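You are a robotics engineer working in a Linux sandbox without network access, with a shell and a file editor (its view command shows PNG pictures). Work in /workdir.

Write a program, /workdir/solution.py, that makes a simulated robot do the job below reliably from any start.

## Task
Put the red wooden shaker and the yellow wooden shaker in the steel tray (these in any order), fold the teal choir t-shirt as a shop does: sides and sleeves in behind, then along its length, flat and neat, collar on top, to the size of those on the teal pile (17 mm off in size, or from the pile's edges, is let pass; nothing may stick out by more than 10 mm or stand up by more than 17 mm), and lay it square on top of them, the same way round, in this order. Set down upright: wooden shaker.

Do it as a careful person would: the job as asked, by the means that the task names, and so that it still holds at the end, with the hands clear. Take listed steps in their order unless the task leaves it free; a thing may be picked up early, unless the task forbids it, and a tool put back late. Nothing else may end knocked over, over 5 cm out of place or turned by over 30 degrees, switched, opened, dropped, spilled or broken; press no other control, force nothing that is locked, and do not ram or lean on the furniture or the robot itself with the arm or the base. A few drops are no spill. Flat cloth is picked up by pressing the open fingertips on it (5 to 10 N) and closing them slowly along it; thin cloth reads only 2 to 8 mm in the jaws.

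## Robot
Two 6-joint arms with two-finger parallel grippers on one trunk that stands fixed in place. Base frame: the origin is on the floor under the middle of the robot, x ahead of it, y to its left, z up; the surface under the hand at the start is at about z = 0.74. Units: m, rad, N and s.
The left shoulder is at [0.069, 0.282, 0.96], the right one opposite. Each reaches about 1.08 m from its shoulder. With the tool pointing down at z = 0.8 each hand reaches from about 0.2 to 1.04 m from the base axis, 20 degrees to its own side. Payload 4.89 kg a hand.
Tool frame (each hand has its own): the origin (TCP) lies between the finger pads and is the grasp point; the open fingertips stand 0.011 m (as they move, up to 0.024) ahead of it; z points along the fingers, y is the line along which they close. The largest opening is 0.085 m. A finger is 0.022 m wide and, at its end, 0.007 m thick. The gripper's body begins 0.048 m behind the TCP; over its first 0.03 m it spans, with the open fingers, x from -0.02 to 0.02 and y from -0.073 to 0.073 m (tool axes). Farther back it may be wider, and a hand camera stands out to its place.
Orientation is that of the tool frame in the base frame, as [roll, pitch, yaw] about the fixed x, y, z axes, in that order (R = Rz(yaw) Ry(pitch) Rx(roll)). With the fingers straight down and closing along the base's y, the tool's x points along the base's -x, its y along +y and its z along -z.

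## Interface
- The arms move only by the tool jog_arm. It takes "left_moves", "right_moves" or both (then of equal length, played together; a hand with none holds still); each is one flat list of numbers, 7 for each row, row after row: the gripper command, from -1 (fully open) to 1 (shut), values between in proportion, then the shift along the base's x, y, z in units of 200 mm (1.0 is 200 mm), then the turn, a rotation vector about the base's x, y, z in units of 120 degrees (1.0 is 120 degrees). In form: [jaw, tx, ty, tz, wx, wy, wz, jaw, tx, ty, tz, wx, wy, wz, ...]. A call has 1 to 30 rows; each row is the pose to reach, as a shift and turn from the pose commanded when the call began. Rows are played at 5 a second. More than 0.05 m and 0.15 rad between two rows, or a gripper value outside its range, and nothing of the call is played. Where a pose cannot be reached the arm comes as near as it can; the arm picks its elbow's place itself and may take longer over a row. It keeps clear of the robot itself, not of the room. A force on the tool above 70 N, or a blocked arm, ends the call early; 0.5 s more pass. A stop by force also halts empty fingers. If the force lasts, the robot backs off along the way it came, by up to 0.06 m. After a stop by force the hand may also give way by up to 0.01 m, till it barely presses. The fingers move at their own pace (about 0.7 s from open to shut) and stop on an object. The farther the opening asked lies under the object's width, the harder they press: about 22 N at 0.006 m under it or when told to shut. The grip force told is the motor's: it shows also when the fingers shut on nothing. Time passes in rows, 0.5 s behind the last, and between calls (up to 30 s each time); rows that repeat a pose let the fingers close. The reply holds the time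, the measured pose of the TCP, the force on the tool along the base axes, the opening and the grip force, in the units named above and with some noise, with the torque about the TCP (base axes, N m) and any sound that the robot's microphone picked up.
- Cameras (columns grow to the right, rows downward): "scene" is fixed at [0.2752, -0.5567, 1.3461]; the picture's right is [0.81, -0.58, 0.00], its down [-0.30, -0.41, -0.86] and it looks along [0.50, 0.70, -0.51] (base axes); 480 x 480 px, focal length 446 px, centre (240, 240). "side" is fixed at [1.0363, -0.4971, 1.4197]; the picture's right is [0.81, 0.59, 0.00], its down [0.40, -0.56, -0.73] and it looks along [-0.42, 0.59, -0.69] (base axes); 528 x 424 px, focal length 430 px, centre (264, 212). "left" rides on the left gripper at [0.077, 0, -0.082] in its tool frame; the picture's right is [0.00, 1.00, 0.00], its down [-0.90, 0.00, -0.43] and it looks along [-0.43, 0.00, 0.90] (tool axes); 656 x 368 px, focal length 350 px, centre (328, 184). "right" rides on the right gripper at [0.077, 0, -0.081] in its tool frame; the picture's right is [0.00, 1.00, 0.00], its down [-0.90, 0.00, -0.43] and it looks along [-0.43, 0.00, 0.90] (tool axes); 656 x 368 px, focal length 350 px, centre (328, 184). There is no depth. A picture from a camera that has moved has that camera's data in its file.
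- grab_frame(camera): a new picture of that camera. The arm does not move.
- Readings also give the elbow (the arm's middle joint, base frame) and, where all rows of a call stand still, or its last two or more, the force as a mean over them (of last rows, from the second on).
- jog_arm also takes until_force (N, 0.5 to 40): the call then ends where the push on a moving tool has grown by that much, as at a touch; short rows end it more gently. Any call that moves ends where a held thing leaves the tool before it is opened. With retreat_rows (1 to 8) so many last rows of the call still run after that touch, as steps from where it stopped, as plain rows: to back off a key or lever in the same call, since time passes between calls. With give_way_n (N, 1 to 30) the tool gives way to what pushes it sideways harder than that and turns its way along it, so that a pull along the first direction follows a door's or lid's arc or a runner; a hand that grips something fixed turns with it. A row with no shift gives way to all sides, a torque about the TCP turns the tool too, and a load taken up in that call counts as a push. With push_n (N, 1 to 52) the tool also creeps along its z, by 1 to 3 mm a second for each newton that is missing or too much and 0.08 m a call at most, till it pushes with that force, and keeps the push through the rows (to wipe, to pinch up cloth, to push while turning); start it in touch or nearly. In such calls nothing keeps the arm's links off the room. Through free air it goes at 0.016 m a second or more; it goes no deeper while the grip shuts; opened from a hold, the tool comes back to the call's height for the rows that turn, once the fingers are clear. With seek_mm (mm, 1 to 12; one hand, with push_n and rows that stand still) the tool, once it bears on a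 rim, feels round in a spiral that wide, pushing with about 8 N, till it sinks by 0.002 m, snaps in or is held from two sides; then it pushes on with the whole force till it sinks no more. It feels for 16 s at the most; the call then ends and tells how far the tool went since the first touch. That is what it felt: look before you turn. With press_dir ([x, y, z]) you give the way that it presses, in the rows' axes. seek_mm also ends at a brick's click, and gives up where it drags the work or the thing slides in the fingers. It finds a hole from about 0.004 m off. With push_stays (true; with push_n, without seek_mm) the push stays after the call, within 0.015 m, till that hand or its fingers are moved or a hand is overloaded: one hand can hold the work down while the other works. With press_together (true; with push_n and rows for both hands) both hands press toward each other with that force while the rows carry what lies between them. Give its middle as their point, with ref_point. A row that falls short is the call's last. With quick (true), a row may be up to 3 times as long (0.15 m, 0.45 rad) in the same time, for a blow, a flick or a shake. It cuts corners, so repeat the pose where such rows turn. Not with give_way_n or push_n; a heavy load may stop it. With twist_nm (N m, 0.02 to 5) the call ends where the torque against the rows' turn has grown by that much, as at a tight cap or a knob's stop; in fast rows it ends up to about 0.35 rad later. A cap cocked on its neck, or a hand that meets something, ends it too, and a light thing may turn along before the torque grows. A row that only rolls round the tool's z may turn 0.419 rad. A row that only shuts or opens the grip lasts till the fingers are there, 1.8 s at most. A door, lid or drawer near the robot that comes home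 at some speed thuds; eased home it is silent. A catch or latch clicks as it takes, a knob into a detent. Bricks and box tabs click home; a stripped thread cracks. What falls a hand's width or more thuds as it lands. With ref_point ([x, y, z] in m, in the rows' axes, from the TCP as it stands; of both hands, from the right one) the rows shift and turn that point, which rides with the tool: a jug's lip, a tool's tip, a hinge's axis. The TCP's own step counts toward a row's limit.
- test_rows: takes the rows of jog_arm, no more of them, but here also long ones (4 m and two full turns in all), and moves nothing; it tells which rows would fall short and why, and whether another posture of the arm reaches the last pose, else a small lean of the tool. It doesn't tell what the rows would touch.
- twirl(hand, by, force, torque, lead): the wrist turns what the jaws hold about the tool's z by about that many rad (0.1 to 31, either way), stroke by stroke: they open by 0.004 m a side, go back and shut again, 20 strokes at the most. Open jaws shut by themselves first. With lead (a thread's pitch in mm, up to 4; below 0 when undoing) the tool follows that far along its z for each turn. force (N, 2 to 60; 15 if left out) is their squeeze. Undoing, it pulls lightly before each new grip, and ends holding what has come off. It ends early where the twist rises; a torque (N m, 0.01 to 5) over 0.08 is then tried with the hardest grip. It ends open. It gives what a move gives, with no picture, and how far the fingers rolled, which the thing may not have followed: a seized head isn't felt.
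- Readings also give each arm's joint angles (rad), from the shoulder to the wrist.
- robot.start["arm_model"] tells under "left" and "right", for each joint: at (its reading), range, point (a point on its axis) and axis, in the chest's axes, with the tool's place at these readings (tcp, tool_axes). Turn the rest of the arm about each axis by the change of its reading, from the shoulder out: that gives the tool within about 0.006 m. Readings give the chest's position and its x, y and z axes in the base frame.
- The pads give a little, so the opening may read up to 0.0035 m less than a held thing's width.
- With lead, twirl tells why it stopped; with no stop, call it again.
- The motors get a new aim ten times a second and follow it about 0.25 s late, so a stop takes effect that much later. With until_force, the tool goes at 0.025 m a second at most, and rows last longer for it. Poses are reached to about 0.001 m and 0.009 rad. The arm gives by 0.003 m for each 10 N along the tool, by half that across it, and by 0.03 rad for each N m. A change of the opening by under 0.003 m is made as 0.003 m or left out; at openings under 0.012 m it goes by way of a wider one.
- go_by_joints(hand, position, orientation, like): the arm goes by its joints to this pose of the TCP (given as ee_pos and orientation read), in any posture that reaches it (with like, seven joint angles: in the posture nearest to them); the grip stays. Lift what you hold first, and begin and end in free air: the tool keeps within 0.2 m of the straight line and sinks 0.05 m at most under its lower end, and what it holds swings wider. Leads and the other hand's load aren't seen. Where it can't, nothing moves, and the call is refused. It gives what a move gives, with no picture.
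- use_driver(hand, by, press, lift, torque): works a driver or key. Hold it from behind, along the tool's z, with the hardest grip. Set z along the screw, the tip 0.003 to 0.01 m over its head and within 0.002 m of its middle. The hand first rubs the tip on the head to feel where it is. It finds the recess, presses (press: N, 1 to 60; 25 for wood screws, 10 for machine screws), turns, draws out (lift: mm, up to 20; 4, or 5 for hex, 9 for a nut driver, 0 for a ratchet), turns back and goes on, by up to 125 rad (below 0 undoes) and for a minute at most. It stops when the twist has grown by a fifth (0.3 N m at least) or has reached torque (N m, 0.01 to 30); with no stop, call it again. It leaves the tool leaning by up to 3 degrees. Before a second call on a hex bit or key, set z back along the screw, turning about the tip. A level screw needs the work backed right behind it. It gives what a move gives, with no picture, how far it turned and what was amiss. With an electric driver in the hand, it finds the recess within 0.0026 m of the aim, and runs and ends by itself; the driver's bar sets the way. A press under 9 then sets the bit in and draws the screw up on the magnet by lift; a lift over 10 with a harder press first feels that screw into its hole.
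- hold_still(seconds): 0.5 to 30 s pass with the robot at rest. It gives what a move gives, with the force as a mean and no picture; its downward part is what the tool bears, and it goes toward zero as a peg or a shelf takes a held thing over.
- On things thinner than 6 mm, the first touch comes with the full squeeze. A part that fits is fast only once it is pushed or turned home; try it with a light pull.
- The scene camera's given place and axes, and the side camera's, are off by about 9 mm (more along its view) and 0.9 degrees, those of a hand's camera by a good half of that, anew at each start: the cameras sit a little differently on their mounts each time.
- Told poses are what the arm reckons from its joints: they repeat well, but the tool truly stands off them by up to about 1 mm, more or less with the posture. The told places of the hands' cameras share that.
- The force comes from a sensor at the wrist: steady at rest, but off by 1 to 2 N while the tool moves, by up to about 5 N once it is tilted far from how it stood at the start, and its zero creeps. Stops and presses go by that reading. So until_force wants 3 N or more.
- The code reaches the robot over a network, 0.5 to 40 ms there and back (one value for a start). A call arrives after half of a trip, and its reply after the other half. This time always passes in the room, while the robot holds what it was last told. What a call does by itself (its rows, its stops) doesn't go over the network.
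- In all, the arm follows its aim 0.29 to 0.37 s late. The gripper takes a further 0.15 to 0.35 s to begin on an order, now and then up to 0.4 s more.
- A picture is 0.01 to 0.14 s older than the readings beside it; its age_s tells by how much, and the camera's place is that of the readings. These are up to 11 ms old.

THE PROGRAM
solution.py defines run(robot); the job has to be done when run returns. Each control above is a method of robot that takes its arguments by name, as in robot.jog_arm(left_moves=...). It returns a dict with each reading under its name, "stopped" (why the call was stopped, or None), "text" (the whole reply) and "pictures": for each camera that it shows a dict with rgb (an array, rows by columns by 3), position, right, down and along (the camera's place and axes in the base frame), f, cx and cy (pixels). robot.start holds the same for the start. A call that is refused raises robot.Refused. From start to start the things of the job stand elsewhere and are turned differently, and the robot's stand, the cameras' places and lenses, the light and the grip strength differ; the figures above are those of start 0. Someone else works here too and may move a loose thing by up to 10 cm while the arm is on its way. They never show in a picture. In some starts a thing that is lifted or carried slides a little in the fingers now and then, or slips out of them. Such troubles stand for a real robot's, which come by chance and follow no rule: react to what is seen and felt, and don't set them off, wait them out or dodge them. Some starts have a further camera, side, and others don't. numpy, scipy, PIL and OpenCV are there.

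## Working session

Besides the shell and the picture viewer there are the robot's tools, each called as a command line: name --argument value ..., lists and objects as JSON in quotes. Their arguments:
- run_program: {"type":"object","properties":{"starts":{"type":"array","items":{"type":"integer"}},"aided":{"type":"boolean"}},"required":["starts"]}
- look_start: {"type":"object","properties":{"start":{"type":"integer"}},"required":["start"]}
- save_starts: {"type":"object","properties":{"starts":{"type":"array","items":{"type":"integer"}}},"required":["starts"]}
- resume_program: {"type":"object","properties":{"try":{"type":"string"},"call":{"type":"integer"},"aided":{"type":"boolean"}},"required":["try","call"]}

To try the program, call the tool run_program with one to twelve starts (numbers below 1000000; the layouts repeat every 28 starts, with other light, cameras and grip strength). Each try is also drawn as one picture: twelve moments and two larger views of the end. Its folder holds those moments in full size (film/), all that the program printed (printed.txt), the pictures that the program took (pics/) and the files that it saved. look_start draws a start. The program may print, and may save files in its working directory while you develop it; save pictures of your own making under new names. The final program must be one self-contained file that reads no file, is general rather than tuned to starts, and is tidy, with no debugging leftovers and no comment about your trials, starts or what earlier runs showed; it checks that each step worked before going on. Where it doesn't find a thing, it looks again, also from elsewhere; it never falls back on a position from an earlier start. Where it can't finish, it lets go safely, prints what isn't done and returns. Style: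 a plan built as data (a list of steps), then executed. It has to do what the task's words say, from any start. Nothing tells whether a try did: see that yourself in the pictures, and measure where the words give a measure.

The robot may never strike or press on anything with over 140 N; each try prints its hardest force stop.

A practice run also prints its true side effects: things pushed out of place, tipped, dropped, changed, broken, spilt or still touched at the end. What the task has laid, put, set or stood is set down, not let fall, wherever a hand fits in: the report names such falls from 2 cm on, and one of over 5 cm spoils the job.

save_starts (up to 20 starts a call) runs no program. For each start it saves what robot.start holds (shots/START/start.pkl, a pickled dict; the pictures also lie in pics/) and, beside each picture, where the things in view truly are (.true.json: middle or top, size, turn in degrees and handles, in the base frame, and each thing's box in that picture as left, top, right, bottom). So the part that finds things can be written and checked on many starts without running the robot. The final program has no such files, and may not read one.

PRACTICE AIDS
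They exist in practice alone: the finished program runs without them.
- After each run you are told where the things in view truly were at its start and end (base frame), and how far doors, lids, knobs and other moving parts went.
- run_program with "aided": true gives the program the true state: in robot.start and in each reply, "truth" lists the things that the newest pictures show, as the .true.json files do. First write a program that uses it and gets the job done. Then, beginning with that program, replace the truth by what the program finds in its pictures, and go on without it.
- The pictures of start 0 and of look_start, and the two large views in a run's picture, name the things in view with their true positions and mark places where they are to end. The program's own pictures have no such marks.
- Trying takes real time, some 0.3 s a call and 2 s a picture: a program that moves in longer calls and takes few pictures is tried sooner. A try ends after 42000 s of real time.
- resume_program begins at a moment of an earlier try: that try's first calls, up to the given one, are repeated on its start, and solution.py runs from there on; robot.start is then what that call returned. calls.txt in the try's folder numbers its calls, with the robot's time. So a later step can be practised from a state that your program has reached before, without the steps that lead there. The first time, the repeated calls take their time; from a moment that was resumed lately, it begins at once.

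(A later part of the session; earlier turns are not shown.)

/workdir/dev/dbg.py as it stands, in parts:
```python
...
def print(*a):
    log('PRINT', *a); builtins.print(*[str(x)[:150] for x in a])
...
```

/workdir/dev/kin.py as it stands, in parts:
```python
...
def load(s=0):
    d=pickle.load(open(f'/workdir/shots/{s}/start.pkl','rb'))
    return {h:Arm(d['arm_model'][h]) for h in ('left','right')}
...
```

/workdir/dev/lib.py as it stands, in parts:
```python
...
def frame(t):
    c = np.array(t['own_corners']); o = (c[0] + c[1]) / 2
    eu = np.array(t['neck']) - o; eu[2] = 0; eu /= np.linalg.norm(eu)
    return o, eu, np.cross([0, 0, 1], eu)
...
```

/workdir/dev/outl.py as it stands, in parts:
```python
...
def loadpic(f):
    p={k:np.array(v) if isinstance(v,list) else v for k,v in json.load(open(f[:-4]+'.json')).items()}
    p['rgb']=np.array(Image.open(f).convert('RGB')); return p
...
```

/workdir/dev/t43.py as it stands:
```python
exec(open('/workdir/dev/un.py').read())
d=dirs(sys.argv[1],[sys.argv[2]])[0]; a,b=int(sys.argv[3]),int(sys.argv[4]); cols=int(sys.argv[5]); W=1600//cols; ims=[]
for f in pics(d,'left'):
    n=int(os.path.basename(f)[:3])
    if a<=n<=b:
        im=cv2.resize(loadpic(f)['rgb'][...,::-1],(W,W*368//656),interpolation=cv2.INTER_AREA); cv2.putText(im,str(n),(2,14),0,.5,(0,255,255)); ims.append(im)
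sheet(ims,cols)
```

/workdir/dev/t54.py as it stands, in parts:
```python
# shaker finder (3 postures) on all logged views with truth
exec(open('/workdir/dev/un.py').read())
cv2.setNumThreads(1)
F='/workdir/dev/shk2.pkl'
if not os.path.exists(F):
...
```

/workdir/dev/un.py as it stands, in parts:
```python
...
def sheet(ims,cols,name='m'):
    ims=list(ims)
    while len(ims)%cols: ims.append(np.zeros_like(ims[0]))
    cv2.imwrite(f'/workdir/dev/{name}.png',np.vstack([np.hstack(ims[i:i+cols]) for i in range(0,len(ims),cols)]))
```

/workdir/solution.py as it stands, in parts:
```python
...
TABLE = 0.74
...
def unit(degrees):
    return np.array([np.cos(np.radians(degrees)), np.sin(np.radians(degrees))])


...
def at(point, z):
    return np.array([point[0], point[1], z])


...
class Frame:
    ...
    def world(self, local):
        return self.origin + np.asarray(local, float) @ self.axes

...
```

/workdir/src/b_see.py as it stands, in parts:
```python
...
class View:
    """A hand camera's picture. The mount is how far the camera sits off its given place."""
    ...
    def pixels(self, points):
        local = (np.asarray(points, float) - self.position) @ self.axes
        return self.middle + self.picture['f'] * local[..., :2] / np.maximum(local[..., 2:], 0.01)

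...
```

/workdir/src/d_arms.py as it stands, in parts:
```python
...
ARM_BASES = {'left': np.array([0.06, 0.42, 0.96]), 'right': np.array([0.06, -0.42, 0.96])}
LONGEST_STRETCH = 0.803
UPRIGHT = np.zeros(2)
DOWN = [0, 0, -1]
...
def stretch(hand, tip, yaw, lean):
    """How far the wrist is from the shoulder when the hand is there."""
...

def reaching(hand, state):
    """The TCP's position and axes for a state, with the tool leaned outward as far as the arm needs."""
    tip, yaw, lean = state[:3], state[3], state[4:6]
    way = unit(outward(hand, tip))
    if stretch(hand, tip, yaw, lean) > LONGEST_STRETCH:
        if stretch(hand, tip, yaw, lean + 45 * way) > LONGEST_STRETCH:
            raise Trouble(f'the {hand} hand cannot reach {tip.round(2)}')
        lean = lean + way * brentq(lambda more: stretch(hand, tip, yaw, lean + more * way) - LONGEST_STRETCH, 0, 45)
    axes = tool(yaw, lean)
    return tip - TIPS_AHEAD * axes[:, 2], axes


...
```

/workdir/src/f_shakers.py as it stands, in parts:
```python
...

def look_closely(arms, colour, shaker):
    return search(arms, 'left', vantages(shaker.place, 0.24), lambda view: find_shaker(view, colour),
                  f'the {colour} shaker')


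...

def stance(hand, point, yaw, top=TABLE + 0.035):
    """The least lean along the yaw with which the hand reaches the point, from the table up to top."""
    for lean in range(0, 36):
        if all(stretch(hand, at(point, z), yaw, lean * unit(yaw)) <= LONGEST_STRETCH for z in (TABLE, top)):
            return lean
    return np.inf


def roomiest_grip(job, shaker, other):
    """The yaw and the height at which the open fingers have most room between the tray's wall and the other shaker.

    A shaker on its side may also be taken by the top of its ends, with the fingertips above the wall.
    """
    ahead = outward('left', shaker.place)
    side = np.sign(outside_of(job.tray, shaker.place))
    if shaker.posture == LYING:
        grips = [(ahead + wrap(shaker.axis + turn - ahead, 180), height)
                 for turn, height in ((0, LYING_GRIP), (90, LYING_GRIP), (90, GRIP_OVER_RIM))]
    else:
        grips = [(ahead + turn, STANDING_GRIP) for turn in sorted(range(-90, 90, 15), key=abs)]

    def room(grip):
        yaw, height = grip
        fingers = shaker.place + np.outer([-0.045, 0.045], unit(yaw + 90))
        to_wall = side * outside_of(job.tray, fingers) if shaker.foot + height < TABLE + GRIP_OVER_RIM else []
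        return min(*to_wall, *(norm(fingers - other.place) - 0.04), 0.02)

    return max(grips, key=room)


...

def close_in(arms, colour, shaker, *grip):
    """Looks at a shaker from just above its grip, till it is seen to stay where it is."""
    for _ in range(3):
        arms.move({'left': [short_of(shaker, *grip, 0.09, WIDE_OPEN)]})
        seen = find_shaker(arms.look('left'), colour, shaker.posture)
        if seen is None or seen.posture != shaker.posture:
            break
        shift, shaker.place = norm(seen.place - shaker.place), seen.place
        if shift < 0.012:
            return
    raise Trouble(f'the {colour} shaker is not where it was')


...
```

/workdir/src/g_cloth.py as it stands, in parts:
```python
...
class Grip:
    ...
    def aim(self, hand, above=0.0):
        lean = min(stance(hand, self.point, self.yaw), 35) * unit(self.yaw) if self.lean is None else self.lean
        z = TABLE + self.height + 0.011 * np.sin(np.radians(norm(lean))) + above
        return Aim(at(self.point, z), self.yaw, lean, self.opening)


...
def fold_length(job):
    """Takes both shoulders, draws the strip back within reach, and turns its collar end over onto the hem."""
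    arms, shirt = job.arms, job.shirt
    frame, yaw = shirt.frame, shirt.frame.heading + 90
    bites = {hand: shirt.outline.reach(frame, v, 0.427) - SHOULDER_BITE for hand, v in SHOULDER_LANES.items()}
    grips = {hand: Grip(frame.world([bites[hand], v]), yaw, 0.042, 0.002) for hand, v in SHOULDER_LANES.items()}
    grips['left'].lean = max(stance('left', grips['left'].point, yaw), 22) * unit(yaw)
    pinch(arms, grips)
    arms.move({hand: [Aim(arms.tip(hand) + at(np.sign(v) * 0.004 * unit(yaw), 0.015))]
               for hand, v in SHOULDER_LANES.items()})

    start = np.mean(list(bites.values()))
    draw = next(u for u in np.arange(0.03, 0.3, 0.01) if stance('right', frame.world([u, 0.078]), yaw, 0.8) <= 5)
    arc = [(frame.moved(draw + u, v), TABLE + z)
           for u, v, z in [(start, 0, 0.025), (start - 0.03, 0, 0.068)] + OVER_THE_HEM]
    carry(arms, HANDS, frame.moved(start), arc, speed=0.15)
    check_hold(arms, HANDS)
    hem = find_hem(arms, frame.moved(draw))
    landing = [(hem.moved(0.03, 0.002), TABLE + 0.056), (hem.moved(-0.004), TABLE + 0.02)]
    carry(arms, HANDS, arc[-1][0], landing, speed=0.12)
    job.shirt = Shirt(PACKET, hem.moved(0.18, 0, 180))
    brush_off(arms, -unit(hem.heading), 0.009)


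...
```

resume_program --try "031_start108" --call 102 --aided true

```text
start 108: the program ran to its end; ended at 242 s after 76 calls; force stops 0; side effects: none; picture: runs/037_start108/film.png
truly, at the start (base frame, m): wooden shaker middle [0.708, 0.084, 0.77], turned -61.0 degrees; choir tray top [0.861, 0.19, 0.744], turned -90.0 degrees; wooden shaker middle [0.699, 0.211, 0.77], turned 176.0 degrees; teal choir t-shirt middle [0.891, -0.183, 0.742], its own corners (two of the hem, then the upper outer ends) [[0.658, -0.018, 0.742], [0.661, -0.351, 0.742], [1.007, -0.435, 0.743], [1.004, 0.07, 0.743]], the middle of its top edge [1.094, -0.182, 0.742], 100% lying open; steel tray middle [0.861, 0.19, 0.755], turned -90.0 degrees
truly, at the end (base frame, m): wooden shaker middle [0.834, 0.146, 0.774], turned -38.0 degrees; choir tray top [0.859, 0.182, 0.744], turned -89.0 degrees; wooden shaker middle [0.884, 0.208, 0.774], turned -164.0 degrees; teal choir t-shirt middle [0.891, -0.183, 0.742], its own corners (two of the hem, then the upper outer ends) [[0.658, -0.018, 0.742], [0.661, -0.351, 0.742], [1.007, -0.435, 0.743], [1.004, 0.07, 0.743]], the middle of its top edge [1.094, -0.182, 0.742], 100% lying open; steel tray middle [0.859, 0.182, 0.755], turned -89.0 degrees; folded teal t-shirt middle [0.849, -0.59, 0.771], turned -119.0 degrees; folded teal t-shirt middle [0.847, -0.582, 0.75], turned -122.0 degrees
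put the shakers in the tray: the fingers have no proper hold on the yellow shaker
The job is done.
```

```bash
cd /workdir; grep -B7 -A6 "no proper hold" runs/036_start0/log.txt runs/037_start108/log.txt runs/033_start22/log.txt | cut -c1-170; cat shots/0/pics/*left*.true.json | python -c "
import json,sys
d=json.load(sys.stdin); d=d if isinstance(d,list) else d.get('things',d)
for t in d:
    if 'shaker' in t['name']: print(t)"
cat > dev/t55.py <<'EOF'
exec(open('/workdir/dev/un.py').read())
D=pickle.load(open('/workdir/dev/shk2.pkl','rb')); ims={0:[],90:[],180:[]}
for f,pose,w,m,by,T in D:
    if '03' not in f.split('runs/')[1][:2] or not ('close_in' in by or 'look_closely' in by): continue
    v=View(loadpic(f),[np.array(x) for x in pose],w,np.array(m))
    for c,tilt in T:
        p=v.pixels(np.array(c)); k=0 if tilt<10 else 180 if tilt>170 else 90
        if 70<p[0]<586 and 70<p[1]<240 and len(ims[k])<60:
            x,y=p.astype(int); im=cv2.resize(v.picture['rgb'][y-66:y+66,x-66:x+66,::-1],(264,264),interpolation=cv2.INTER_CUBIC); cv2.putText(im,str(tilt),(2,16),0,.6,(0,255,255)); ims[k].append(im)
print({k:len(v) for k,v in ims.items()})
sheet(ims[0][::9][:6]+ims[180][::max(1,len(ims[180])//6)][:6]+ims[90][::5][:12],6)
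EOF
python dev/t55.py
```

```text
runs/036_start0/log.txt-[35] look_closely/search t=94.5 real=204 l: [0.637 0.222 0.874] y=0 l=0 w=0.0852 F=[-0.1, -0.6, -0.3] 
runs/036_start0/log.txt-[36] LOOK left look_closely/search
runs/036_start0/log.txt-[37] move_shaker/close_in t=96.8 real=210 l: [0.667 0.224 0.844] y=-18 l=0 w=0.0852 F=[0.5, 0.2, 0.3] 
runs/036_start0/log.txt-[38] LOOK left move_shaker/close_in
runs/036_start0/log.txt-[39] move_shaker/take_shaker t=98.5 real=215 l: [0.666 0.222 0.824] y=-18 l=0 w=0.0763 F=[0.5, -0.4, 0.6] 
runs/036_start0/log.txt-[40] move_shaker/take_shaker t=101.9 real=223 l: [0.667 0.222 0.754] y=-18 l=0 w=0.0763 F=[0.4, -0.1, 1.1] 
runs/036_start0/log.txt-[41] move_shaker/take_shaker t=103.6 real=227 l: [0.667 0.222 0.754] y=-18 l=0 w=0.0 F=[0.5, 0.0, 0.9] 
runs/036_start0/log.txt:PRINT put the shakers in the tray: the fingers have no proper hold on the yellow shaker
runs/036_start0/log.txt-[42] _run_code/let_go t=104.4 real=229 l: [0.667 0.222 0.754] y=-18 l=0 w=0.0 F=[0.4, -0.3, 1.0] 
runs/036_start0/log.txt-[43] _run_code/let_go t=105.9 real=232 l: [0.667 0.222 0.754] y=-18 l=0 w=0.0247 F=[0.5, -0.3, 1.0] 
runs/036_start0/log.txt-[44] _run_code/let_go t=107.5 real=236 l: [0.667 0.222 0.9  ] y=-18 l=0 w=0.0247 F=[0.5, -0.7, 0.5] 
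runs/036_start0/log.txt-[45] look_at_shakers/search t=109.2 real=240 l: [0.644 0.105 1.054] y=-0 l=0 w=0.0852 F=[0.6, -0.3, 0.1] 
runs/036_start0/log.txt-[46] LOOK left look_at_shakers/search
runs/036_start0/log.txt-     T wooden shake [0.727, 0.23, 0.77] -96.0 0
--
runs/037_start108/log.txt-[43] look_closely/search t=197.1 real=180 l: [0.692 0.329 0.873] y=-0 l=0 w=0.0853 F=[1.5, -1.4, 0.1] 
runs/037_start108/log.txt-[44] LOOK left look_closely/search
runs/037_start108/log.txt-[45] move_shaker/close_in t=199.0 real=186 l: [0.723 0.33  0.845] y=-7 l=0 w=0.0853 F=[1.7, -1.2, -0.3] 
runs/037_start108/log.txt-[46] LOOK left move_shaker/close_in
runs/037_start108/log.txt-[47] move_shaker/take_shaker t=201.5 real=193 l: [0.725 0.33  0.824] y=-8 l=0 w=0.0764 F=[1.3, -1.5, -0.3] 
runs/037_start108/log.txt-[48] move_shaker/take_shaker t=204.9 real=200 l: [0.725 0.331 0.753] y=-8 l=0 w=0.0764 F=[0.8, -1.2, 0.3] 
runs/037_start108/log.txt-[49] move_shaker/take_shaker t=206.5 real=204 l: [0.724 0.331 0.754] y=-8 l=0 w=0.0 F=[1.3, -1.5, 0.0] 
runs/037_start108/log.txt:PRINT put the shakers in the tray: the fingers have no proper hold on the yellow shaker
runs/037_start108/log.txt-[50] _run_code/let_go t=207.4 real=206 l: [0.724 0.331 0.754] y=-8 l=0 w=0.0 F=[1.1, -1.6, 0.1] 
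runs/037_start108/log.txt-[51] _run_code/let_go t=208.7 real=209 l: [0.724 0.331 0.754] y=-8 l=0 w=0.0247 F=[0.8, -1.5, 0.2] 
runs/037_start108/log.txt-[52] _run_code/let_go t=210.3 real=213 l: [0.725 0.331 0.9  ] y=-8 l=0 w=0.0247 F=[1.1, -1.3, 0.0] 
runs/037_start108/log.txt-[53] look_at_shakers/search t=212.0 real=217 l: [0.688 0.15  1.054] y=0 l=0 w=0.0853 F=[1.4, -0.9, 0.0] 
runs/037_start108/log.txt-[54] LOOK left look_at_shakers/search
runs/037_start108/log.txt-     T wooden shake [0.783, 0.406, 0.77] -167.0 0
--
runs/033_start22/log.txt-      find_tray [] -> Frame(origin=array([0.8561, 0.2491]), heading=np.float64(60.07573684749187))
runs/033_start22/log.txt-[17] move_shaker/close_in t=24.8 real=60 l: [0.702 0.152 0.843] y=-23 l=0 w=0.0853 F=[0.7, 0.4, 0.1] 
runs/033_start22/log.txt-[18] LOOK left move_shaker/close_in
runs/033_start22/log.txt-     T wooden shake [0.744, 0.16, 0.77] -84.0 1
runs/033_start22/log.txt-[19] move_shaker/take_shaker t=26.4 real=65 l: [0.708 0.153 0.824] y=-22 l=0 w=0.0763 F=[0.0, 0.3, 0.5] 
runs/033_start22/log.txt-[20] move_shaker/take_shaker t=29.9 real=71 l: [0.708 0.153 0.755] y=-23 l=0 w=0.0763 F=[0.2, -0.3, 1.0] 
runs/033_start22/log.txt-[21] move_shaker/take_shaker t=31.7 real=75 l: [0.708 0.153 0.754] y=-23 l=0 w=0.0 F=[0.2, -0.4, 1.1] 
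runs/033_start22/log.txt:PRINT put the shakers in the tray: the fingers have no proper hold on the yellow shaker
runs/033_start22/log.txt-[22] _run_code/let_go t=32.5 real=77 l: [0.708 0.153 0.754] y=-23 l=0 w=0.0 F=[0.2, -0.3, 1.1] 
runs/033_start22/log.txt-[23] _run_code/let_go t=33.8 real=80 l: [0.708 0.153 0.754] y=-23 l=0 w=0.0248 F=[0.2, -0.2, 0.6] 
runs/033_start22/log.txt-[24] _run_code/let_go t=35.4 real=83 l: [0.708 0.153 0.9  ] y=-23 l=0 w=0.0248 F=[0.4, 0.5, -0.2] 
runs/033_start22/log.txt-[25] look_at_shakers/search t=36.8 real=86 l: [0.646 0.184 1.055] y=-0 l=0 w=0.085 F=[0.5, 0.1, -0.1] 
runs/033_start22/log.txt-[26] LOOK left look_at_shakers/search
runs/033_start22/log.txt-     T wooden shake [0.756, 0.162, 0.77] -92.0 0
{'name': 'wooden shaker', 'centre': [0.663, 0.058, 0.77], 'size': [0.042, 0.042, 0.06], 'yaw': -112.0, 'tilt': 0, 'foot_top_z': [0.74, 0.8], 'box': [1, 92, 90, 151]}
{'name': 'wooden shaker', 'centre': [0.667, 0.221, 0.77], 'size': [0.042, 0.042, 0.06], 'yaw': -91.0, 'tilt': 0, 'foot_top_z': [0.74, 0.8], 'box': [189, 96, 249, 155]}
{0: 60, 90: 60, 180: 60}
```

View /workdir/dev/m.png

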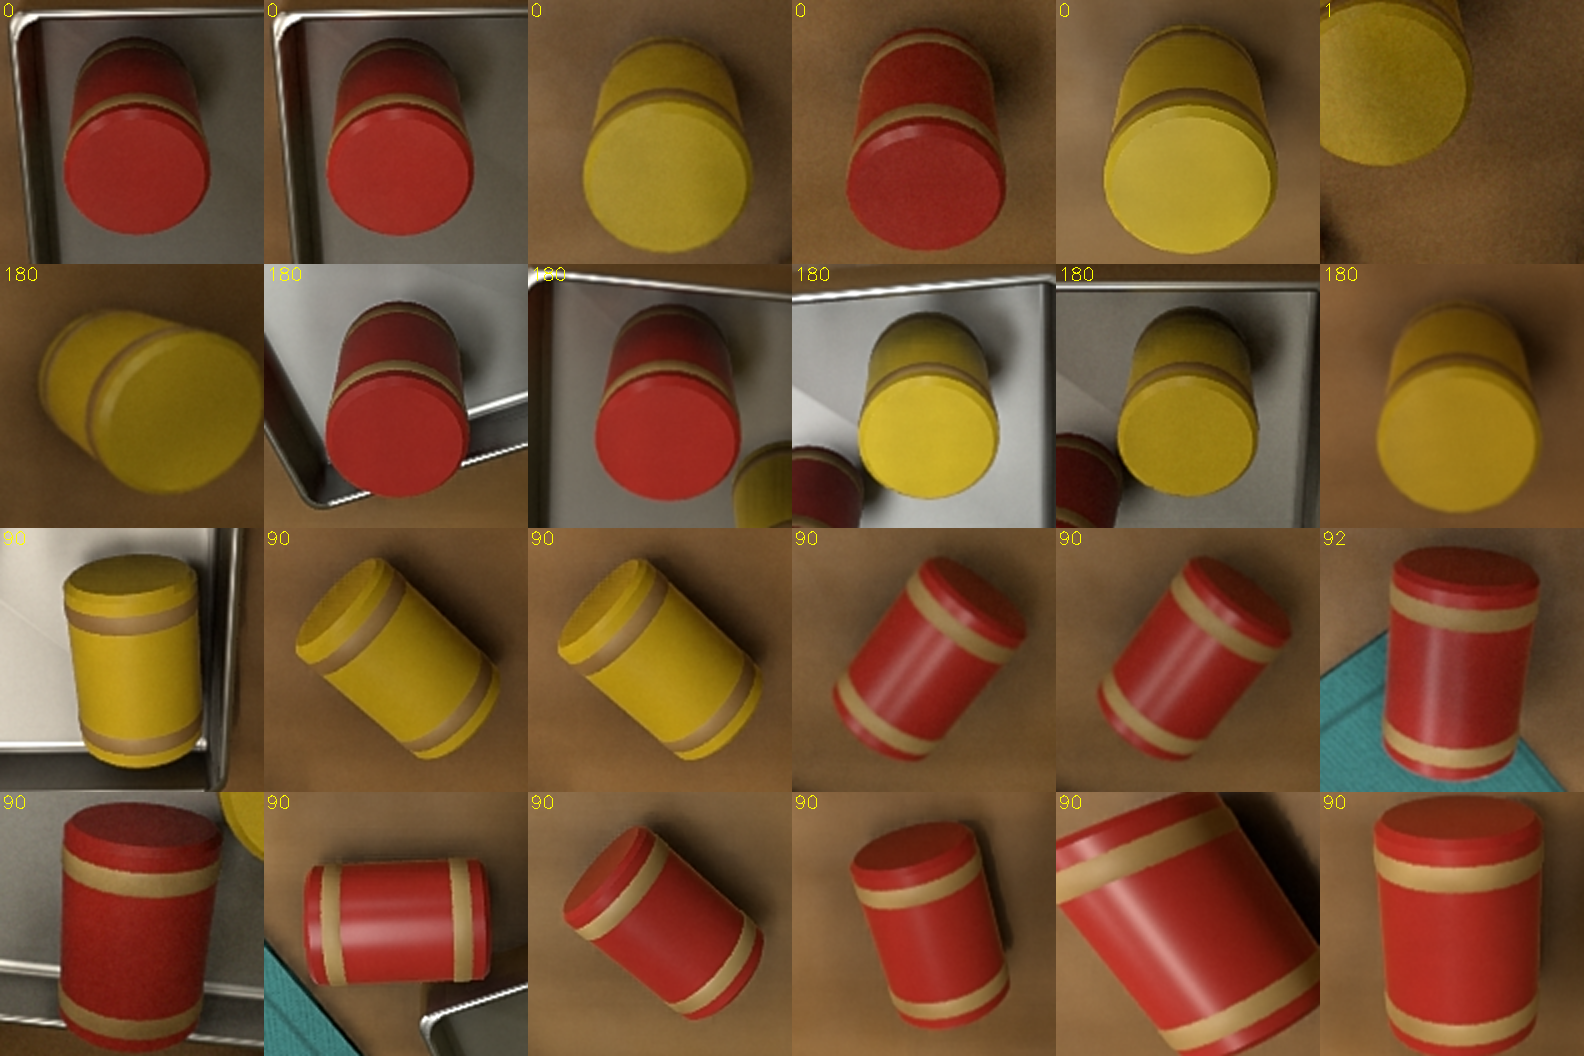

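```bash
cd /workdir && python - <<'EOF'
def edit(p,*pairs):
    s=open(p).read()
    for a,b in pairs:
        assert s.count(a)==1,(a,s.count(a)); s=s.replace(a,b)
    open(p,'w').write(s)
s=open('src/f_shakers.py').read()
old=s[s.index("def stance("):s.index("def roomiest_grip(")]
edit('src/f_shakers.py',(old,''))
edit('src/d_arms.py',("def reaching(hand, state):",'''def stance(hand, point, yaw, top=TABLE + 0.035):
    """The least lean along the yaw with which the hand reaches the point, from the table up to top."""
    for lean in range(MOST_LEAN):
        if all(stretch(hand, at(point, z), yaw, lean * unit(yaw)) <= LONGEST_STRETCH for z in (TABLE, top)):
            return lean
    return MOST_LEAN


def reaching(hand, state):'''),("LONGEST_STRETCH = 0.803\n","LONGEST_STRETCH, MOST_LEAN = 0.803, 35\n"))
edit('src/g_cloth.py',("min(stance(hand, self.point, self.yaw), 35)","stance(hand, self.point, self.yaw)"),
 ("draw = next(u for u in np.arange(0.03, 0.3, 0.01) if stance('right', frame.world([u, 0.078]), yaw, 0.8) <= 5)",
  "draws = np.arange(0.03, 0.3, 0.01)\n    draw = next((u for u in draws if stance('right', frame.world([u, 0.078]), yaw, 0.8) <= 5), draws[-1])"))
EOF
cat src/*.py > solution.py; awk 'length>120' solution.py; python dev/mock.py 2>&1 | paste - - | cut -c1-80; grep -n -i "truth\|debug\|open(\|start [0-9]\|run 0" solution.py; wc -l solution.py; sed -n '/the shakers$/,/handling cloth/p' solution.py | head -80
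```

```text
0 The job is done.	   calls 115 t 226
1 The job is done.	   calls 106 t 210
2 The job is done.	   calls 108 t 214
3 The job is done.	   calls 115 t 227
4 The job is done.	   calls 108 t 212
5 The job is done.	   calls 108 t 215
6 The job is done.	   calls 108 t 215
7 The job is done.	   calls 108 t 214
8 The job is done.	   calls 108 t 214
9 The job is done.	   calls 115 t 225
10 The job is done.	   calls 115 t 228
11 The job is done.	   calls 108 t 213
12 The job is done.	   calls 108 t 216
13 The job is done.	   calls 106 t 210
14 The job is done.	   calls 108 t 217
15 The job is done.	   calls 108 t 215
16 The job is done.	   calls 108 t 212
17 The job is done.	   calls 108 t 217
18 The job is done.	   calls 108 t 214
19 The job is done.	   calls 106 t 205
20 The job is done.	   calls 106 t 211
21 The job is done.	   calls 108 t 215
22 The job is done.	   calls 108 t 212
23 The job is done.	   calls 108 t 214
24 The job is done.	   calls 108 t 215
25 The job is done.	   calls 108 t 217
26 The job is done.	   calls 108 t 216
27 The job is done.	   calls 115 t 228
1334 solution.py
# ---------------------------------------------------------------- the shakers

SHAKER_COLOURS = ('red', 'yellow')
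SHAKER_TOP = TRAY_FLOOR + SHAKER_HEIGHT
TRAY_SLOTS = rectangle(0.05, 0.05)
STANDING_GRIP, LYING_GRIP, GRIP_OVER_RIM = 0.038, 0.025, 0.049


def outside_of(tray, points):
    """How far points lie outside of the tray's rim; below zero within it."""
    beyond = abs(tray.local(points)) - (TRAY_LENGTH / 2, TRAY_WIDTH / 2)
    return np.where(beyond.max(axis=-1) > 0, norm(np.maximum(beyond, 0)), beyond.max(axis=-1))


def stands_in(tray, shaker):
    return shaker.posture == STANDING and outside_of(tray, shaker.place) < -0.008


def look_closely(arms, colour, shaker):
    return search(arms, 'left', vantages(shaker.place, 0.24), lambda view: find_shaker(view, colour),
                  f'the {colour} shaker')


def look_at_shakers(job):
    """Looks for the tray and for both shakers."""
    arms, found = job.arms, {}
    middle = np.array([job.table_edge + 0.17, job.shirt_side + 0.17])

    def aims():
        yield vantage(middle, 0.42)
        if found.get('tray'):
            yield from vantages(found['tray'].origin, 0.28)[:3]
        yield from vantages(middle, 0.42)[1:]

    def gather(view):
        found['tray'] = found.get('tray') or find_tray(view)
        for colour in SHAKER_COLOURS:
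            shaker = found.get(colour) or find_shaker(view, colour)
            on_table = shaker and shaker.place[0] > job.table_edge and shaker.place[1] < job.shirt_side + 0.55
            found[colour] = shaker if on_table else None
        return found if all(found.values()) else None

    search(arms, 'left', aims(), gather, 'the tray or a shaker')
    job.tray = found.pop('tray')
    job.shakers = {colour: look_closely(arms, colour, shaker) for colour, shaker in found.items()}


def shakers_in_tray(job):
    return all(stands_in(job.tray, shaker) for shaker in job.shakers.values())


def roomiest_grip(job, shaker, other):
    """The yaw and the height at which the open fingers have most room between the tray's wall and the other shaker.

    A shaker on its side may also be taken by the top of its ends, with the fingertips above the wall.
    """
    ahead = outward('left', shaker.place)
    side = np.sign(outside_of(job.tray, shaker.place))
    if shaker.posture == LYING:
        grips = [(ahead + wrap(shaker.axis + turn - ahead, 180), height)
                 for turn, height in ((0, LYING_GRIP), (90, LYING_GRIP), (90, GRIP_OVER_RIM))]
    else:
        grips = [(ahead + turn, STANDING_GRIP) for turn in sorted(range(-90, 90, 15), key=abs)]

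    def room(grip):
        yaw, height = grip
        fingers = shaker.place + np.outer([-0.045, 0.045], unit(yaw + 90))
        to_wall = side * outside_of(job.tray, fingers) if shaker.foot + height < TABLE + GRIP_OVER_RIM else []
        return min(*to_wall, *(norm(fingers - other.place) - 0.04), 0.02)

    return max(grips, key=room)


def short_of(shaker, yaw, lean, height, distance=0.0, opening=None):
    """An aim that stops so far short of the grip on a shaker."""
    grip, along = at(shaker.place, shaker.foot + height), tool(yaw, lean * unit(yaw))[:, 2]
    return Aim(grip + (TIPS_AHEAD - distance) * along, yaw, lean * unit(yaw), opening)


def close_in(arms, colour, shaker, *grip):
```

```bash
cd /workdir && cp solution.py dev/solution_038.py && cp -r src src_bak8
```

```text
(no output)
```

run_program --starts '[281,282,284,285,286,288,291,292,294,297,300,304]'

```text
start 281: the program ran to its end; ended at 285 s after 153 calls; force stops 0; side effects: none; picture: runs/038_start281/film.png
truly, at the start (base frame, m): wooden shaker middle [0.69, 0.114, 0.77], turned 63.0 degrees; choir tray top [0.882, 0.179, 0.744], turned -120.0 degrees; wooden shaker middle [0.701, 0.212, 0.77], turned -56.0 degrees; teal choir t-shirt middle [0.867, -0.204, 0.742], its own corners (two of the hem, then the upper outer ends) [[0.639, -0.033, 0.742], [0.632, -0.366, 0.742], [0.977, -0.459, 0.743], [0.986, 0.045, 0.743]], the middle of its top edge [1.07, -0.208, 0.742], 100% lying open; steel tray middle [0.882, 0.179, 0.755], turned -120.0 degrees
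truly, at the end (base frame, m): wooden shaker middle [0.848, 0.168, 0.774], turned 59.0 degrees; choir tray top [0.882, 0.179, 0.744], turned -120.0 degrees; wooden shaker middle [0.916, 0.187, 0.774], turned -52.0 degrees; teal choir t-shirt middle [0.738, -0.593, 0.793], its own corners (two of the hem, then the upper outer ends) [[0.822, -0.551, 0.791], [0.823, -0.614, 0.79], [0.778, -0.542, 0.809], [0.741, -0.567, 0.787]], the middle of its top edge [0.851, -0.59, 0.783], 28% lying open; steel tray middle [0.882, 0.179, 0.755], turned -120.0 degrees; folded teal t-shirt middle [0.754, -0.593, 0.771], turned -87.0 degrees; folded teal t-shirt middle [0.755, -0.593, 0.75], turned -88.0 degrees
The job is done.

start 282: the program ran to its end; ended at 279 s after 153 calls; force stops 0; side effects: none; picture: runs/038_start282/film.png
truly, at the start (base frame, m): wooden shaker middle [0.769, 0.044, 0.77], turned -81.0 degrees; choir tray top [0.887, 0.21, 0.744], turned -104.0 degrees; wooden shaker middle [0.659, 0.119, 0.77], turned -115.0 degrees; teal choir t-shirt middle [0.866, -0.154, 0.742], its own corners (two of the hem, then the upper outer ends) [[0.64, 0.02, 0.742], [0.629, -0.313, 0.742], [0.973, -0.409, 0.743], [0.989, 0.095, 0.743]], the middle of its top edge [1.069, -0.16, 0.742], 100% lying open
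truly, at the end (base frame, m): wooden shaker middle [0.915, 0.229, 0.774], turned -66.0 degrees; choir tray top [0.887, 0.21, 0.744], turned -104.0 degrees; wooden shaker middle [0.854, 0.192, 0.774], turned -101.0 degrees; teal choir t-shirt middle [0.844, -0.58, 0.794], its own corners (two of the hem, then the upper outer ends) [[0.932, -0.574, 0.79], [0.919, -0.614, 0.79], [0.895, -0.553, 0.804], [0.843, -0.542, 0.792]], the middle of its top edge [0.949, -0.621, 0.783], 29% lying open; steel tray middle [0.887, 0.21, 0.755], turned -104.0 degrees; folded teal t-shirt middle [0.861, -0.584, 0.771], turned -106.0 degrees; folded teal t-shirt middle [0.857, -0.587, 0.75], turned -109.0 degrees
The job is done.

start 284: the program ran to its end; ended at 299 s after 159 calls; force stops 0; side effects: none; picture: runs/038_start284/film.png
truly, at the start (base frame, m): wooden shaker middle [0.711, 0.088, 0.77], turned -154.0 degrees; choir tray top [0.861, 0.188, 0.744], turned -104.0 degrees; wooden shaker middle [0.719, 0.255, 0.77], turned -54.0 degrees; teal choir t-shirt middle [0.893, -0.209, 0.742], its own corners (two of the hem, then the upper outer ends) [[0.668, -0.033, 0.742], [0.655, -0.366, 0.742], [0.997, -0.465, 0.743], [1.018, 0.039, 0.743]], the middle of its top edge [1.096, -0.217, 0.742], 100% lying open; steel tray middle [0.861, 0.188, 0.755], turned -104.0 degrees
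truly, at the end (base frame, m): wooden shaker middle [0.829, 0.168, 0.774], turned -140.0 degrees; choir tray top [0.861, 0.188, 0.744], turned -104.0 degrees; wooden shaker middle [0.891, 0.205, 0.774], turned -55.0 degrees; teal choir t-shirt middle [0.88, -0.637, 0.793], its own corners (two of the hem, then the upper outer ends) [[0.964, -0.609, 0.791], [0.953, -0.67, 0.795], [0.935, -0.594, 0.796], [0.916, -0.683, 0.791]], the middle of its top edge [0.991, -0.647, 0.783], 28% lying open; steel tray middle [0.861, 0.188, 0.755], turned -104.0 degrees; folded teal t-shirt middle [0.892, -0.64, 0.771], turned -96.0 degrees; folded teal t-shirt middle [0.89, -0.649, 0.75], turned -97.0 degrees
The job is done.

start 285: the program ran to its end; ended at 309 s after 159 calls; force stops 0; side effects: none; picture: runs/038_start285/film.png
truly, at the start (base frame, m): wooden shaker middle [0.672, -0.021, 0.77], turned -70.0 degrees; choir tray top [0.869, 0.104, 0.744], turned -84.0 degrees; wooden shaker middle [0.656, 0.197, 0.77], turned -129.0 degrees; teal choir t-shirt middle [0.866, -0.213, 0.742], its own corners (two of the hem, then the upper outer ends) [[0.634, -0.048, 0.742], [0.635, -0.38, 0.742], [0.982, -0.465, 0.743], [0.98, 0.039, 0.743]], the middle of its top edge [1.069, -0.213, 0.742], 100% lying open; steel tray middle [0.869, 0.104, 0.755], turned -84.0 degrees
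truly, at the end (base frame, m): wooden shaker middle [0.897, 0.081, 0.774], turned -29.0 degrees; choir tray top [0.869, 0.104, 0.744], turned -84.0 degrees; wooden shaker middle [0.841, 0.126, 0.774], turned -104.0 degrees; teal choir t-shirt middle [0.84, -0.65, 0.794], its own corners (two of the hem, then the upper outer ends) [[0.929, -0.653, 0.791], [0.907, -0.703, 0.789], [0.901, -0.627, 0.805], [0.853, -0.64, 0.787]], the middle of its top edge [0.944, -0.696, 0.783], 28% lying open; steel tray middle [0.869, 0.104, 0.755], turned -84.0 degrees; folded teal t-shirt middle [0.854, -0.658, 0.771], turned -113.0 degrees; folded teal t-shirt middle [0.85, -0.656, 0.75], turned -115.0 degrees
The job is done.

start 286: the program ran to its end; ended at 298 s after 159 calls; force stops 0; side effects: none; picture: runs/038_start286/film.png
truly, at the start (base frame, m): wooden shaker middle [0.727, 0.045, 0.77], turned -112.0 degrees; choir tray top [0.865, 0.194, 0.744], turned -76.0 degrees; wooden shaker middle [0.701, 0.197, 0.77], turned -55.0 degrees; teal choir t-shirt middle [0.862, -0.162, 0.742], its own corners (two of the hem, then the upper outer ends) [[0.625, -0.004, 0.742], [0.637, -0.337, 0.742], [0.986, -0.41, 0.743], [0.968, 0.094, 0.743]], the middle of its top edge [1.065, -0.155, 0.742], 100% lying open; steel tray middle [0.865, 0.194, 0.755], turned -76.0 degrees
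truly, at the end (base frame, m): wooden shaker middle [0.845, 0.163, 0.774], turned -68.0 degrees; choir tray top [0.865, 0.194, 0.744], turned -76.0 degrees; wooden shaker middle [0.884, 0.226, 0.774], turned -23.0 degrees; teal choir t-shirt middle [0.896, -0.603, 0.793], its own corners (two of the hem, then the upper outer ends) [[0.973, -0.552, 0.792], [0.987, -0.61, 0.791], [0.928, -0.544, 0.795], [0.905, -0.586, 0.786]], the middle of its top edge [1.006, -0.579, 0.783], 28% lying open; steel tray middle [0.865, 0.194, 0.755], turned -76.0 degrees; folded teal t-shirt middle [0.911, -0.607, 0.771], turned -78.0 degrees; folded teal t-shirt middle [0.912, -0.606, 0.75], turned -78.0 degrees
The job is done.

start 288: the program ran to its end; ended at 292 s after 159 calls; force stops 0; side effects: none; picture: runs/038_start288/film.png
truly, at the start (base frame, m): wooden shaker middle [0.691, 0.031, 0.77], turned -102.0 degrees; choir tray top [0.856, 0.115, 0.744], turned -111.0 degrees; wooden shaker middle [0.708, 0.236, 0.77], turned -60.0 degrees; teal choir t-shirt middle [0.878, -0.203, 0.742], its own corners (two of the hem, then the upper outer ends) [[0.648, -0.034, 0.742], [0.645, -0.367, 0.742], [0.99, -0.457, 0.743], [0.995, 0.048, 0.743]], the middle of its top edge [1.081, -0.206, 0.742], 100% lying open; steel tray middle [0.856, 0.115, 0.755], turned -111.0 degrees; folded teal t-shirt middle [0.842, -0.643, 0.771], turned -118.0 degrees; folded teal t-shirt middle [0.84, -0.634, 0.75], turned -120.0 degrees
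truly, at the end (base frame, m): wooden shaker middle [0.871, 0.083, 0.774], turned -91.0 degrees; choir tray top [0.856, 0.115, 0.744], turned -111.0 degrees; wooden shaker middle [0.841, 0.147, 0.774], turned -65.0 degrees; teal choir t-shirt middle [0.831, -0.631, 0.794], its own corners (two of the hem, then the upper outer ends) [[0.922, -0.642, 0.792], [0.888, -0.693, 0.794], [0.895, -0.609, 0.799], [0.838, -0.608, 0.788]], the middle of its top edge [0.928, -0.683, 0.783], 28% lying open; steel tray middle [0.856, 0.115, 0.755], turned -111.0 degrees; folded teal t-shirt middle [0.842, -0.636, 0.771], turned -117.0 degrees; folded teal t-shirt middle [0.836, -0.633, 0.75], turned -120.0 degrees
The job is done.

start 291: the program ran to its end; ended at 307 s after 169 calls; force stops 0; side effects: none; picture: runs/038_start291/film.png
truly, at the start (base frame, m): wooden shaker middle [0.686, 0.107, 0.77], turned -100.0 degrees; choir tray top [0.877, 0.127, 0.744], turned -103.0 degrees; wooden shaker middle [0.694, 0.228, 0.77], turned -83.0 degrees; teal choir t-shirt middle [0.875, -0.212, 0.742], its own corners (two of the hem, then the upper outer ends) [[0.646, -0.043, 0.742], [0.641, -0.376, 0.742], [0.986, -0.466, 0.743], [0.993, 0.038, 0.743]], the middle of its top edge [1.078, -0.215, 0.742], 100% lying open; steel tray middle [0.877, 0.127, 0.755], turned -103.0 degrees
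truly, at the end (base frame, m): wooden shaker middle [0.895, 0.097, 0.774], turned -159.0 degrees; choir tray top [0.877, 0.127, 0.744], turned -103.0 degrees; wooden shaker middle [0.858, 0.158, 0.774], turned -80.0 degrees; teal choir t-shirt middle [0.795, -0.665, 0.794], its own corners (two of the hem, then the upper outer ends) [[0.871, -0.632, 0.791], [0.877, -0.686, 0.788], [0.834, -0.617, 0.811], [0.794, -0.639, 0.789]], the middle of its top edge [0.909, -0.662, 0.783], 28% lying open; steel tray middle [0.877, 0.127, 0.755], turned -103.0 degrees; folded teal t-shirt middle [0.81, -0.666, 0.771], turned -86.0 degrees; folded teal t-shirt middle [0.811, -0.666, 0.75], turned -87.0 degrees
put the shakers in the tray: stopped in row 6 (left hand): the held thing left the tool; the commanded pose is now the measured one
The job is done.

start 292: the program ran to its end; ended at 290 s after 159 calls; force stops 0; side effects: none; picture: runs/038_start292/film.png
truly, at the start (base frame, m): wooden shaker middle [0.643, 0.035, 0.77], turned -109.0 degrees; choir tray top [0.886, 0.217, 0.744], turned -65.0 degrees; wooden shaker middle [0.744, 0.194, 0.77], turned -94.0 degrees; teal choir t-shirt middle [0.873, -0.171, 0.742], its own corners (two of the hem, then the upper outer ends) [[0.637, -0.012, 0.742], [0.647, -0.344, 0.742], [0.995, -0.42, 0.743], [0.98, 0.084, 0.743]], the middle of its top edge [1.076, -0.165, 0.742], 100% lying open
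truly, at the end (base frame, m): wooden shaker middle [0.871, 0.183, 0.774], turned -50.0 degrees; choir tray top [0.886, 0.217, 0.744], turned -65.0 degrees; wooden shaker middle [0.896, 0.251, 0.774], turned -50.0 degrees; teal choir t-shirt middle [0.912, -0.601, 0.794], its own corners (two of the hem, then the upper outer ends) [[0.995, -0.602, 0.791], [0.985, -0.645, 0.79], [0.968, -0.561, 0.802], [0.928, -0.585, 0.789]], the middle of its top edge [1.02, -0.625, 0.783], 27% lying open; steel tray middle [0.886, 0.217, 0.755], turned -65.0 degrees; folded teal t-shirt middle [0.925, -0.606, 0.771], turned -105.0 degrees; folded teal t-shirt middle [0.923, -0.612, 0.75], turned -107.0 degrees
The job is done.

start 294: the program ran to its end; ended at 304 s after 159 calls; force stops 0; side effects: none; picture: runs/038_start294/film.png
truly, at the start (base frame, m): wooden shaker middle [0.729, 0.029, 0.77], turned -92.0 degrees; choir tray top [0.916, 0.179, 0.744], turned -64.0 degrees; wooden shaker middle [0.653, 0.165, 0.77], turned -116.0 degrees; teal choir t-shirt middle [0.883, -0.214, 0.742], its own corners (two of the hem, then the upper outer ends) [[0.65, -0.05, 0.742], [0.653, -0.383, 0.742], [1.0, -0.465, 0.743], [0.995, 0.039, 0.743]], the middle of its top edge [1.086, -0.212, 0.742], 100% lying open; steel tray middle [0.916, 0.179, 0.755], turned -64.0 degrees
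truly, at the end (base frame, m): wooden shaker middle [0.948, 0.167, 0.774], turned -36.0 degrees; choir tray top [0.916, 0.179, 0.744], turned -64.0 degrees; wooden shaker middle [0.881, 0.19, 0.774], turned -68.0 degrees; teal choir t-shirt middle [0.905, -0.601, 0.794], its own corners (two of the hem, then the upper outer ends) [[0.991, -0.59, 0.793], [0.969, -0.648, 0.793], [0.964, -0.568, 0.805], [0.925, -0.553, 0.79]], the middle of its top edge [1.018, -0.624, 0.783], 29% lying open; steel tray middle [0.916, 0.179, 0.755], turned -64.0 degrees; folded teal t-shirt middle [0.913, -0.604, 0.771], turned -101.0 degrees; folded teal t-shirt middle [0.91, -0.611, 0.75], turned -103.0 degrees
The job is done.

start 297: the program ran to its end; ended at 307 s after 159 calls; force stops 0; side effects: none; picture: runs/038_start297/film.png
truly, at the start (base frame, m): wooden shaker middle [0.719, 0.034, 0.77], turned -89.0 degrees; choir tray top [0.93, 0.159, 0.744], turned -69.0 degrees; wooden shaker middle [0.668, 0.154, 0.77], turned -87.0 degrees; teal choir t-shirt middle [0.841, -0.215, 0.742], its own corners (two of the hem, then the upper outer ends) [[0.604, -0.057, 0.742], [0.615, -0.389, 0.742], [0.964, -0.463, 0.743], [0.947, 0.041, 0.743]], the middle of its top edge [1.044, -0.208, 0.742], 100% lying open; steel tray middle [0.93, 0.159, 0.755], turned -69.0 degrees
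truly, at the end (base frame, m): wooden shaker middle [0.961, 0.148, 0.774], turned -39.0 degrees; choir tray top [0.93, 0.159, 0.744], turned -69.0 degrees; wooden shaker middle [0.897, 0.176, 0.774], turned -44.0 degrees; teal choir t-shirt middle [0.821, -0.621, 0.793], its own corners (two of the hem, then the upper outer ends) [[0.897, -0.565, 0.792], [0.901, -0.641, 0.795], [0.863, -0.565, 0.806], [0.862, -0.652, 0.79]], the middle of its top edge [0.935, -0.617, 0.783], 28% lying open; steel tray middle [0.93, 0.159, 0.755], turned -69.0 degrees; folded teal t-shirt middle [0.833, -0.62, 0.771], turned -89.0 degrees; folded teal t-shirt middle [0.833, -0.621, 0.75], turned -90.0 degrees
The job is done.

start 300: the program ran to its end; ended at 288 s after 160 calls; force stops 0; side effects: none; picture: runs/038_start300/film.png
truly, at the start (base frame, m): wooden shaker middle [0.683, 0.073, 0.77], turned -89.0 degrees; choir tray top [0.904, 0.152, 0.744], turned -84.0 degrees; wooden shaker middle [0.753, 0.17, 0.77], turned -122.0 degrees; teal choir t-shirt middle [0.89, -0.168, 0.742], its own corners (two of the hem, then the upper outer ends) [[0.668, 0.011, 0.742], [0.65, -0.321, 0.742], [0.991, -0.426, 0.743], [1.018, 0.078, 0.743]], the middle of its top edge [1.093, -0.179, 0.742], 100% lying open; folded teal t-shirt middle [0.806, -0.606, 0.771], turned -84.0 degrees; folded teal t-shirt middle [0.806, -0.599, 0.75], turned -87.0 degrees
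truly, at the end (base frame, m): wooden shaker middle [0.823, 0.139, 0.774], turned -44.0 degrees; choir tray top [0.79, 0.156, 0.744], turned -75.0 degrees; wooden shaker middle [0.744, 0.174, 0.774], turned -124.0 degrees; teal choir t-shirt middle [0.783, -0.599, 0.793], its own corners (two of the hem, then the upper outer ends) [[0.875, -0.55, 0.792], [0.871, -0.622, 0.795], [0.821, -0.549, 0.795], [0.808, -0.621, 0.787]], the middle of its top edge [0.888, -0.597, 0.784], 28% lying open; steel tray middle [0.79, 0.156, 0.755], turned -75.0 degrees; folded teal t-shirt middle [0.799, -0.598, 0.771], turned -86.0 degrees; folded teal t-shirt middle [0.8, -0.6, 0.75], turned -88.0 degrees
put the shakers in the tray: the yellow shaker was put back
The job is done.

start 304: the program ran to its end; ended at 292 s after 159 calls; force stops 0; side effects: none; picture: runs/038_start304/film.png
truly, at the start (base frame, m): wooden shaker middle [0.708, 0.084, 0.77], turned -61.0 degrees; choir tray top [0.861, 0.19, 0.744], turned -90.0 degrees; wooden shaker middle [0.699, 0.211, 0.77], turned 176.0 degrees; teal choir t-shirt middle [0.891, -0.183, 0.742], its own corners (two of the hem, then the upper outer ends) [[0.658, -0.018, 0.742], [0.661, -0.351, 0.742], [1.007, -0.435, 0.743], [1.004, 0.07, 0.743]], the middle of its top edge [1.094, -0.182, 0.742], 100% lying open; folded teal t-shirt middle [0.849, -0.59, 0.771], turned -119.0 degrees; folded teal t-shirt middle [0.847, -0.582, 0.75], turned -122.0 degrees
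truly, at the end (base frame, m): wooden shaker middle [0.833, 0.162, 0.774], turned -37.0 degrees; choir tray top [0.861, 0.19, 0.744], turned -90.0 degrees; wooden shaker middle [0.885, 0.212, 0.774], turned -166.0 degrees; teal choir t-shirt middle [0.843, -0.576, 0.793], its own corners (two of the hem, then the upper outer ends) [[0.927, -0.593, 0.791], [0.899, -0.642, 0.788], [0.903, -0.547, 0.795], [0.863, -0.634, 0.79]], the middle of its top edge [0.94, -0.63, 0.783], 29% lying open; steel tray middle [0.861, 0.19, 0.755], turned -90.0 degrees; folded teal t-shirt middle [0.848, -0.584, 0.771], turned -120.0 degrees; folded teal t-shirt middle [0.844, -0.581, 0.75], turned -122.0 degrees
The job is done.
```

```bash
cd /workdir; cat dev/ends.py | tail -8; cat dev/fu.py; cat runs/038_start300/printed.txt; sed -n 1,62p runs/038_start300/calls.txt | paste - - - -; python dev/t43.py 038 300 15 70 5
```

```text
# start: (top pile shirt x, y, turned)
ENDS={99:(.774,-.622,-71),100:(.79,-.609,-109),102:(.85,-.634,-95),105:(.881,-.651,-104),107:(.891,-.618,-89),110:(.833,-.665,-75),
87:(.818,-.717,-82),111:(.856,-.734,-68),91:(.877,-.654,-109),94:(.856,-.712,-70),109:(.782,-.616,-102),106:(.79,-.609,-109)}
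ENDS.update({139:(.858,-.731,-67),167:(.859,-.732,-67),195:(.859,-.733,-67),115:(.82,-.715,-82),143:(.823,-.716,-81),93:(.824,-.67,-94),121:(.824,-.669,-94),
122:(.857,-.711,-68),84:(.894,-.648,-107),97:(.816,-.672,-92),103:(.822,-.527,-69)})
# final stacks of unaided runs: fu.py RUN cols [starts]
exec(open('/workdir/dev/un.py').read()); exec(open('/workdir/dev/ends.py').read())
run=sys.argv[1]; cols=int(sys.argv[2]); N=1600//cols; only=sys.argv[3].split(',') if len(sys.argv)>3 else None; ims=[]
for d in dirs(run,only):
    s=int(d.split('start')[-1]); v=viewof(pics(d,'right')[-1],mounts_of(d)['right'])
    x,y,t=ENDS[s]; F=Frame(np.array([x,y]),t+90)
    z=.797; h=.15; res=2*h/N; V,U=np.meshgrid(h-res*np.arange(N),h-res*np.arange(N)); W=F.world(np.stack([U,V],-1))
    im=cv2.remap(v.picture['rgb'],v.pixels(np.dstack([W,np.full((N,N),z)])).astype('f4'),None,cv2.INTER_CUBIC)[...,::-1].copy()
    im=cv2.convertScaleAbs(im,alpha=125/np.median(im[...,1][im[...,1]>0]))
    cv2.polylines(im,[((h-rectangle(0.229,0.189)[:,::-1])/res).astype(np.int32)],True,(255,255,255),1)
    cv2.putText(im,f"{s}",(4,14),0,0.5,(0,255,255)); ims.append(im)
sheet(ims,cols)
put the shakers in the tray: the yellow shaker was put back
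The job is done.
1 1.7 s jog_arm	2 3.0 s jog_arm	3 3.0 s grab_frame	4 6.0 s jog_arm
5 6.0 s grab_frame	6 9.8 s jog_arm	7 9.8 s grab_frame	8 11.6 s jog_arm
9 14.6 s jog_arm	10 14.7 s grab_frame	11 17.7 s jog_arm	12 17.7 s grab_frame
13 20.6 s jog_arm	14 20.7 s grab_frame	15 23.0 s jog_arm	16 23.0 s grab_frame
17 24.4 s jog_arm	18 24.5 s grab_frame	19 25.9 s jog_arm	20 25.9 s grab_frame
21 27.6 s jog_arm	22 31.1 s jog_arm	23 33.4 s jog_arm	24 33.4 s grab_frame
25 35.3 s jog_arm	26 35.3 s grab_frame	27 37.2 s jog_arm	28 38.2 s jog_arm
29 40.7 s jog_arm	30 41.7 s jog_arm	31 42.9 s jog_arm	32 44.2 s jog_arm
33 45.1 s jog_arm	34 46.5 s jog_arm	35 46.6 s grab_frame	36 48.7 s jog_arm
37 48.7 s grab_frame	38 50.1 s jog_arm	39 50.2 s grab_frame	40 51.8 s jog_arm
41 51.8 s grab_frame	42 53.5 s jog_arm	43 57.0 s jog_arm	44 59.2 s jog_arm
45 59.3 s grab_frame	46 61.6 s jog_arm	47 61.6 s grab_frame	48 63.5 s jog_arm
49 66.1 s jog_arm	50 67.4 s jog_arm	51 68.7 s jog_arm	52 70.5 s jog_arm
53 70.6 s grab_frame	54 72.7 s jog_arm	55 72.8 s grab_frame	56 74.0 s jog_arm
57 74.0 s grab_frame	58 76.2 s jog_arm	59 80.0 s jog_arm	60 80.0 s grab_frame
61 81.8 s jog_arm	62 81.9 s grab_frame		
```

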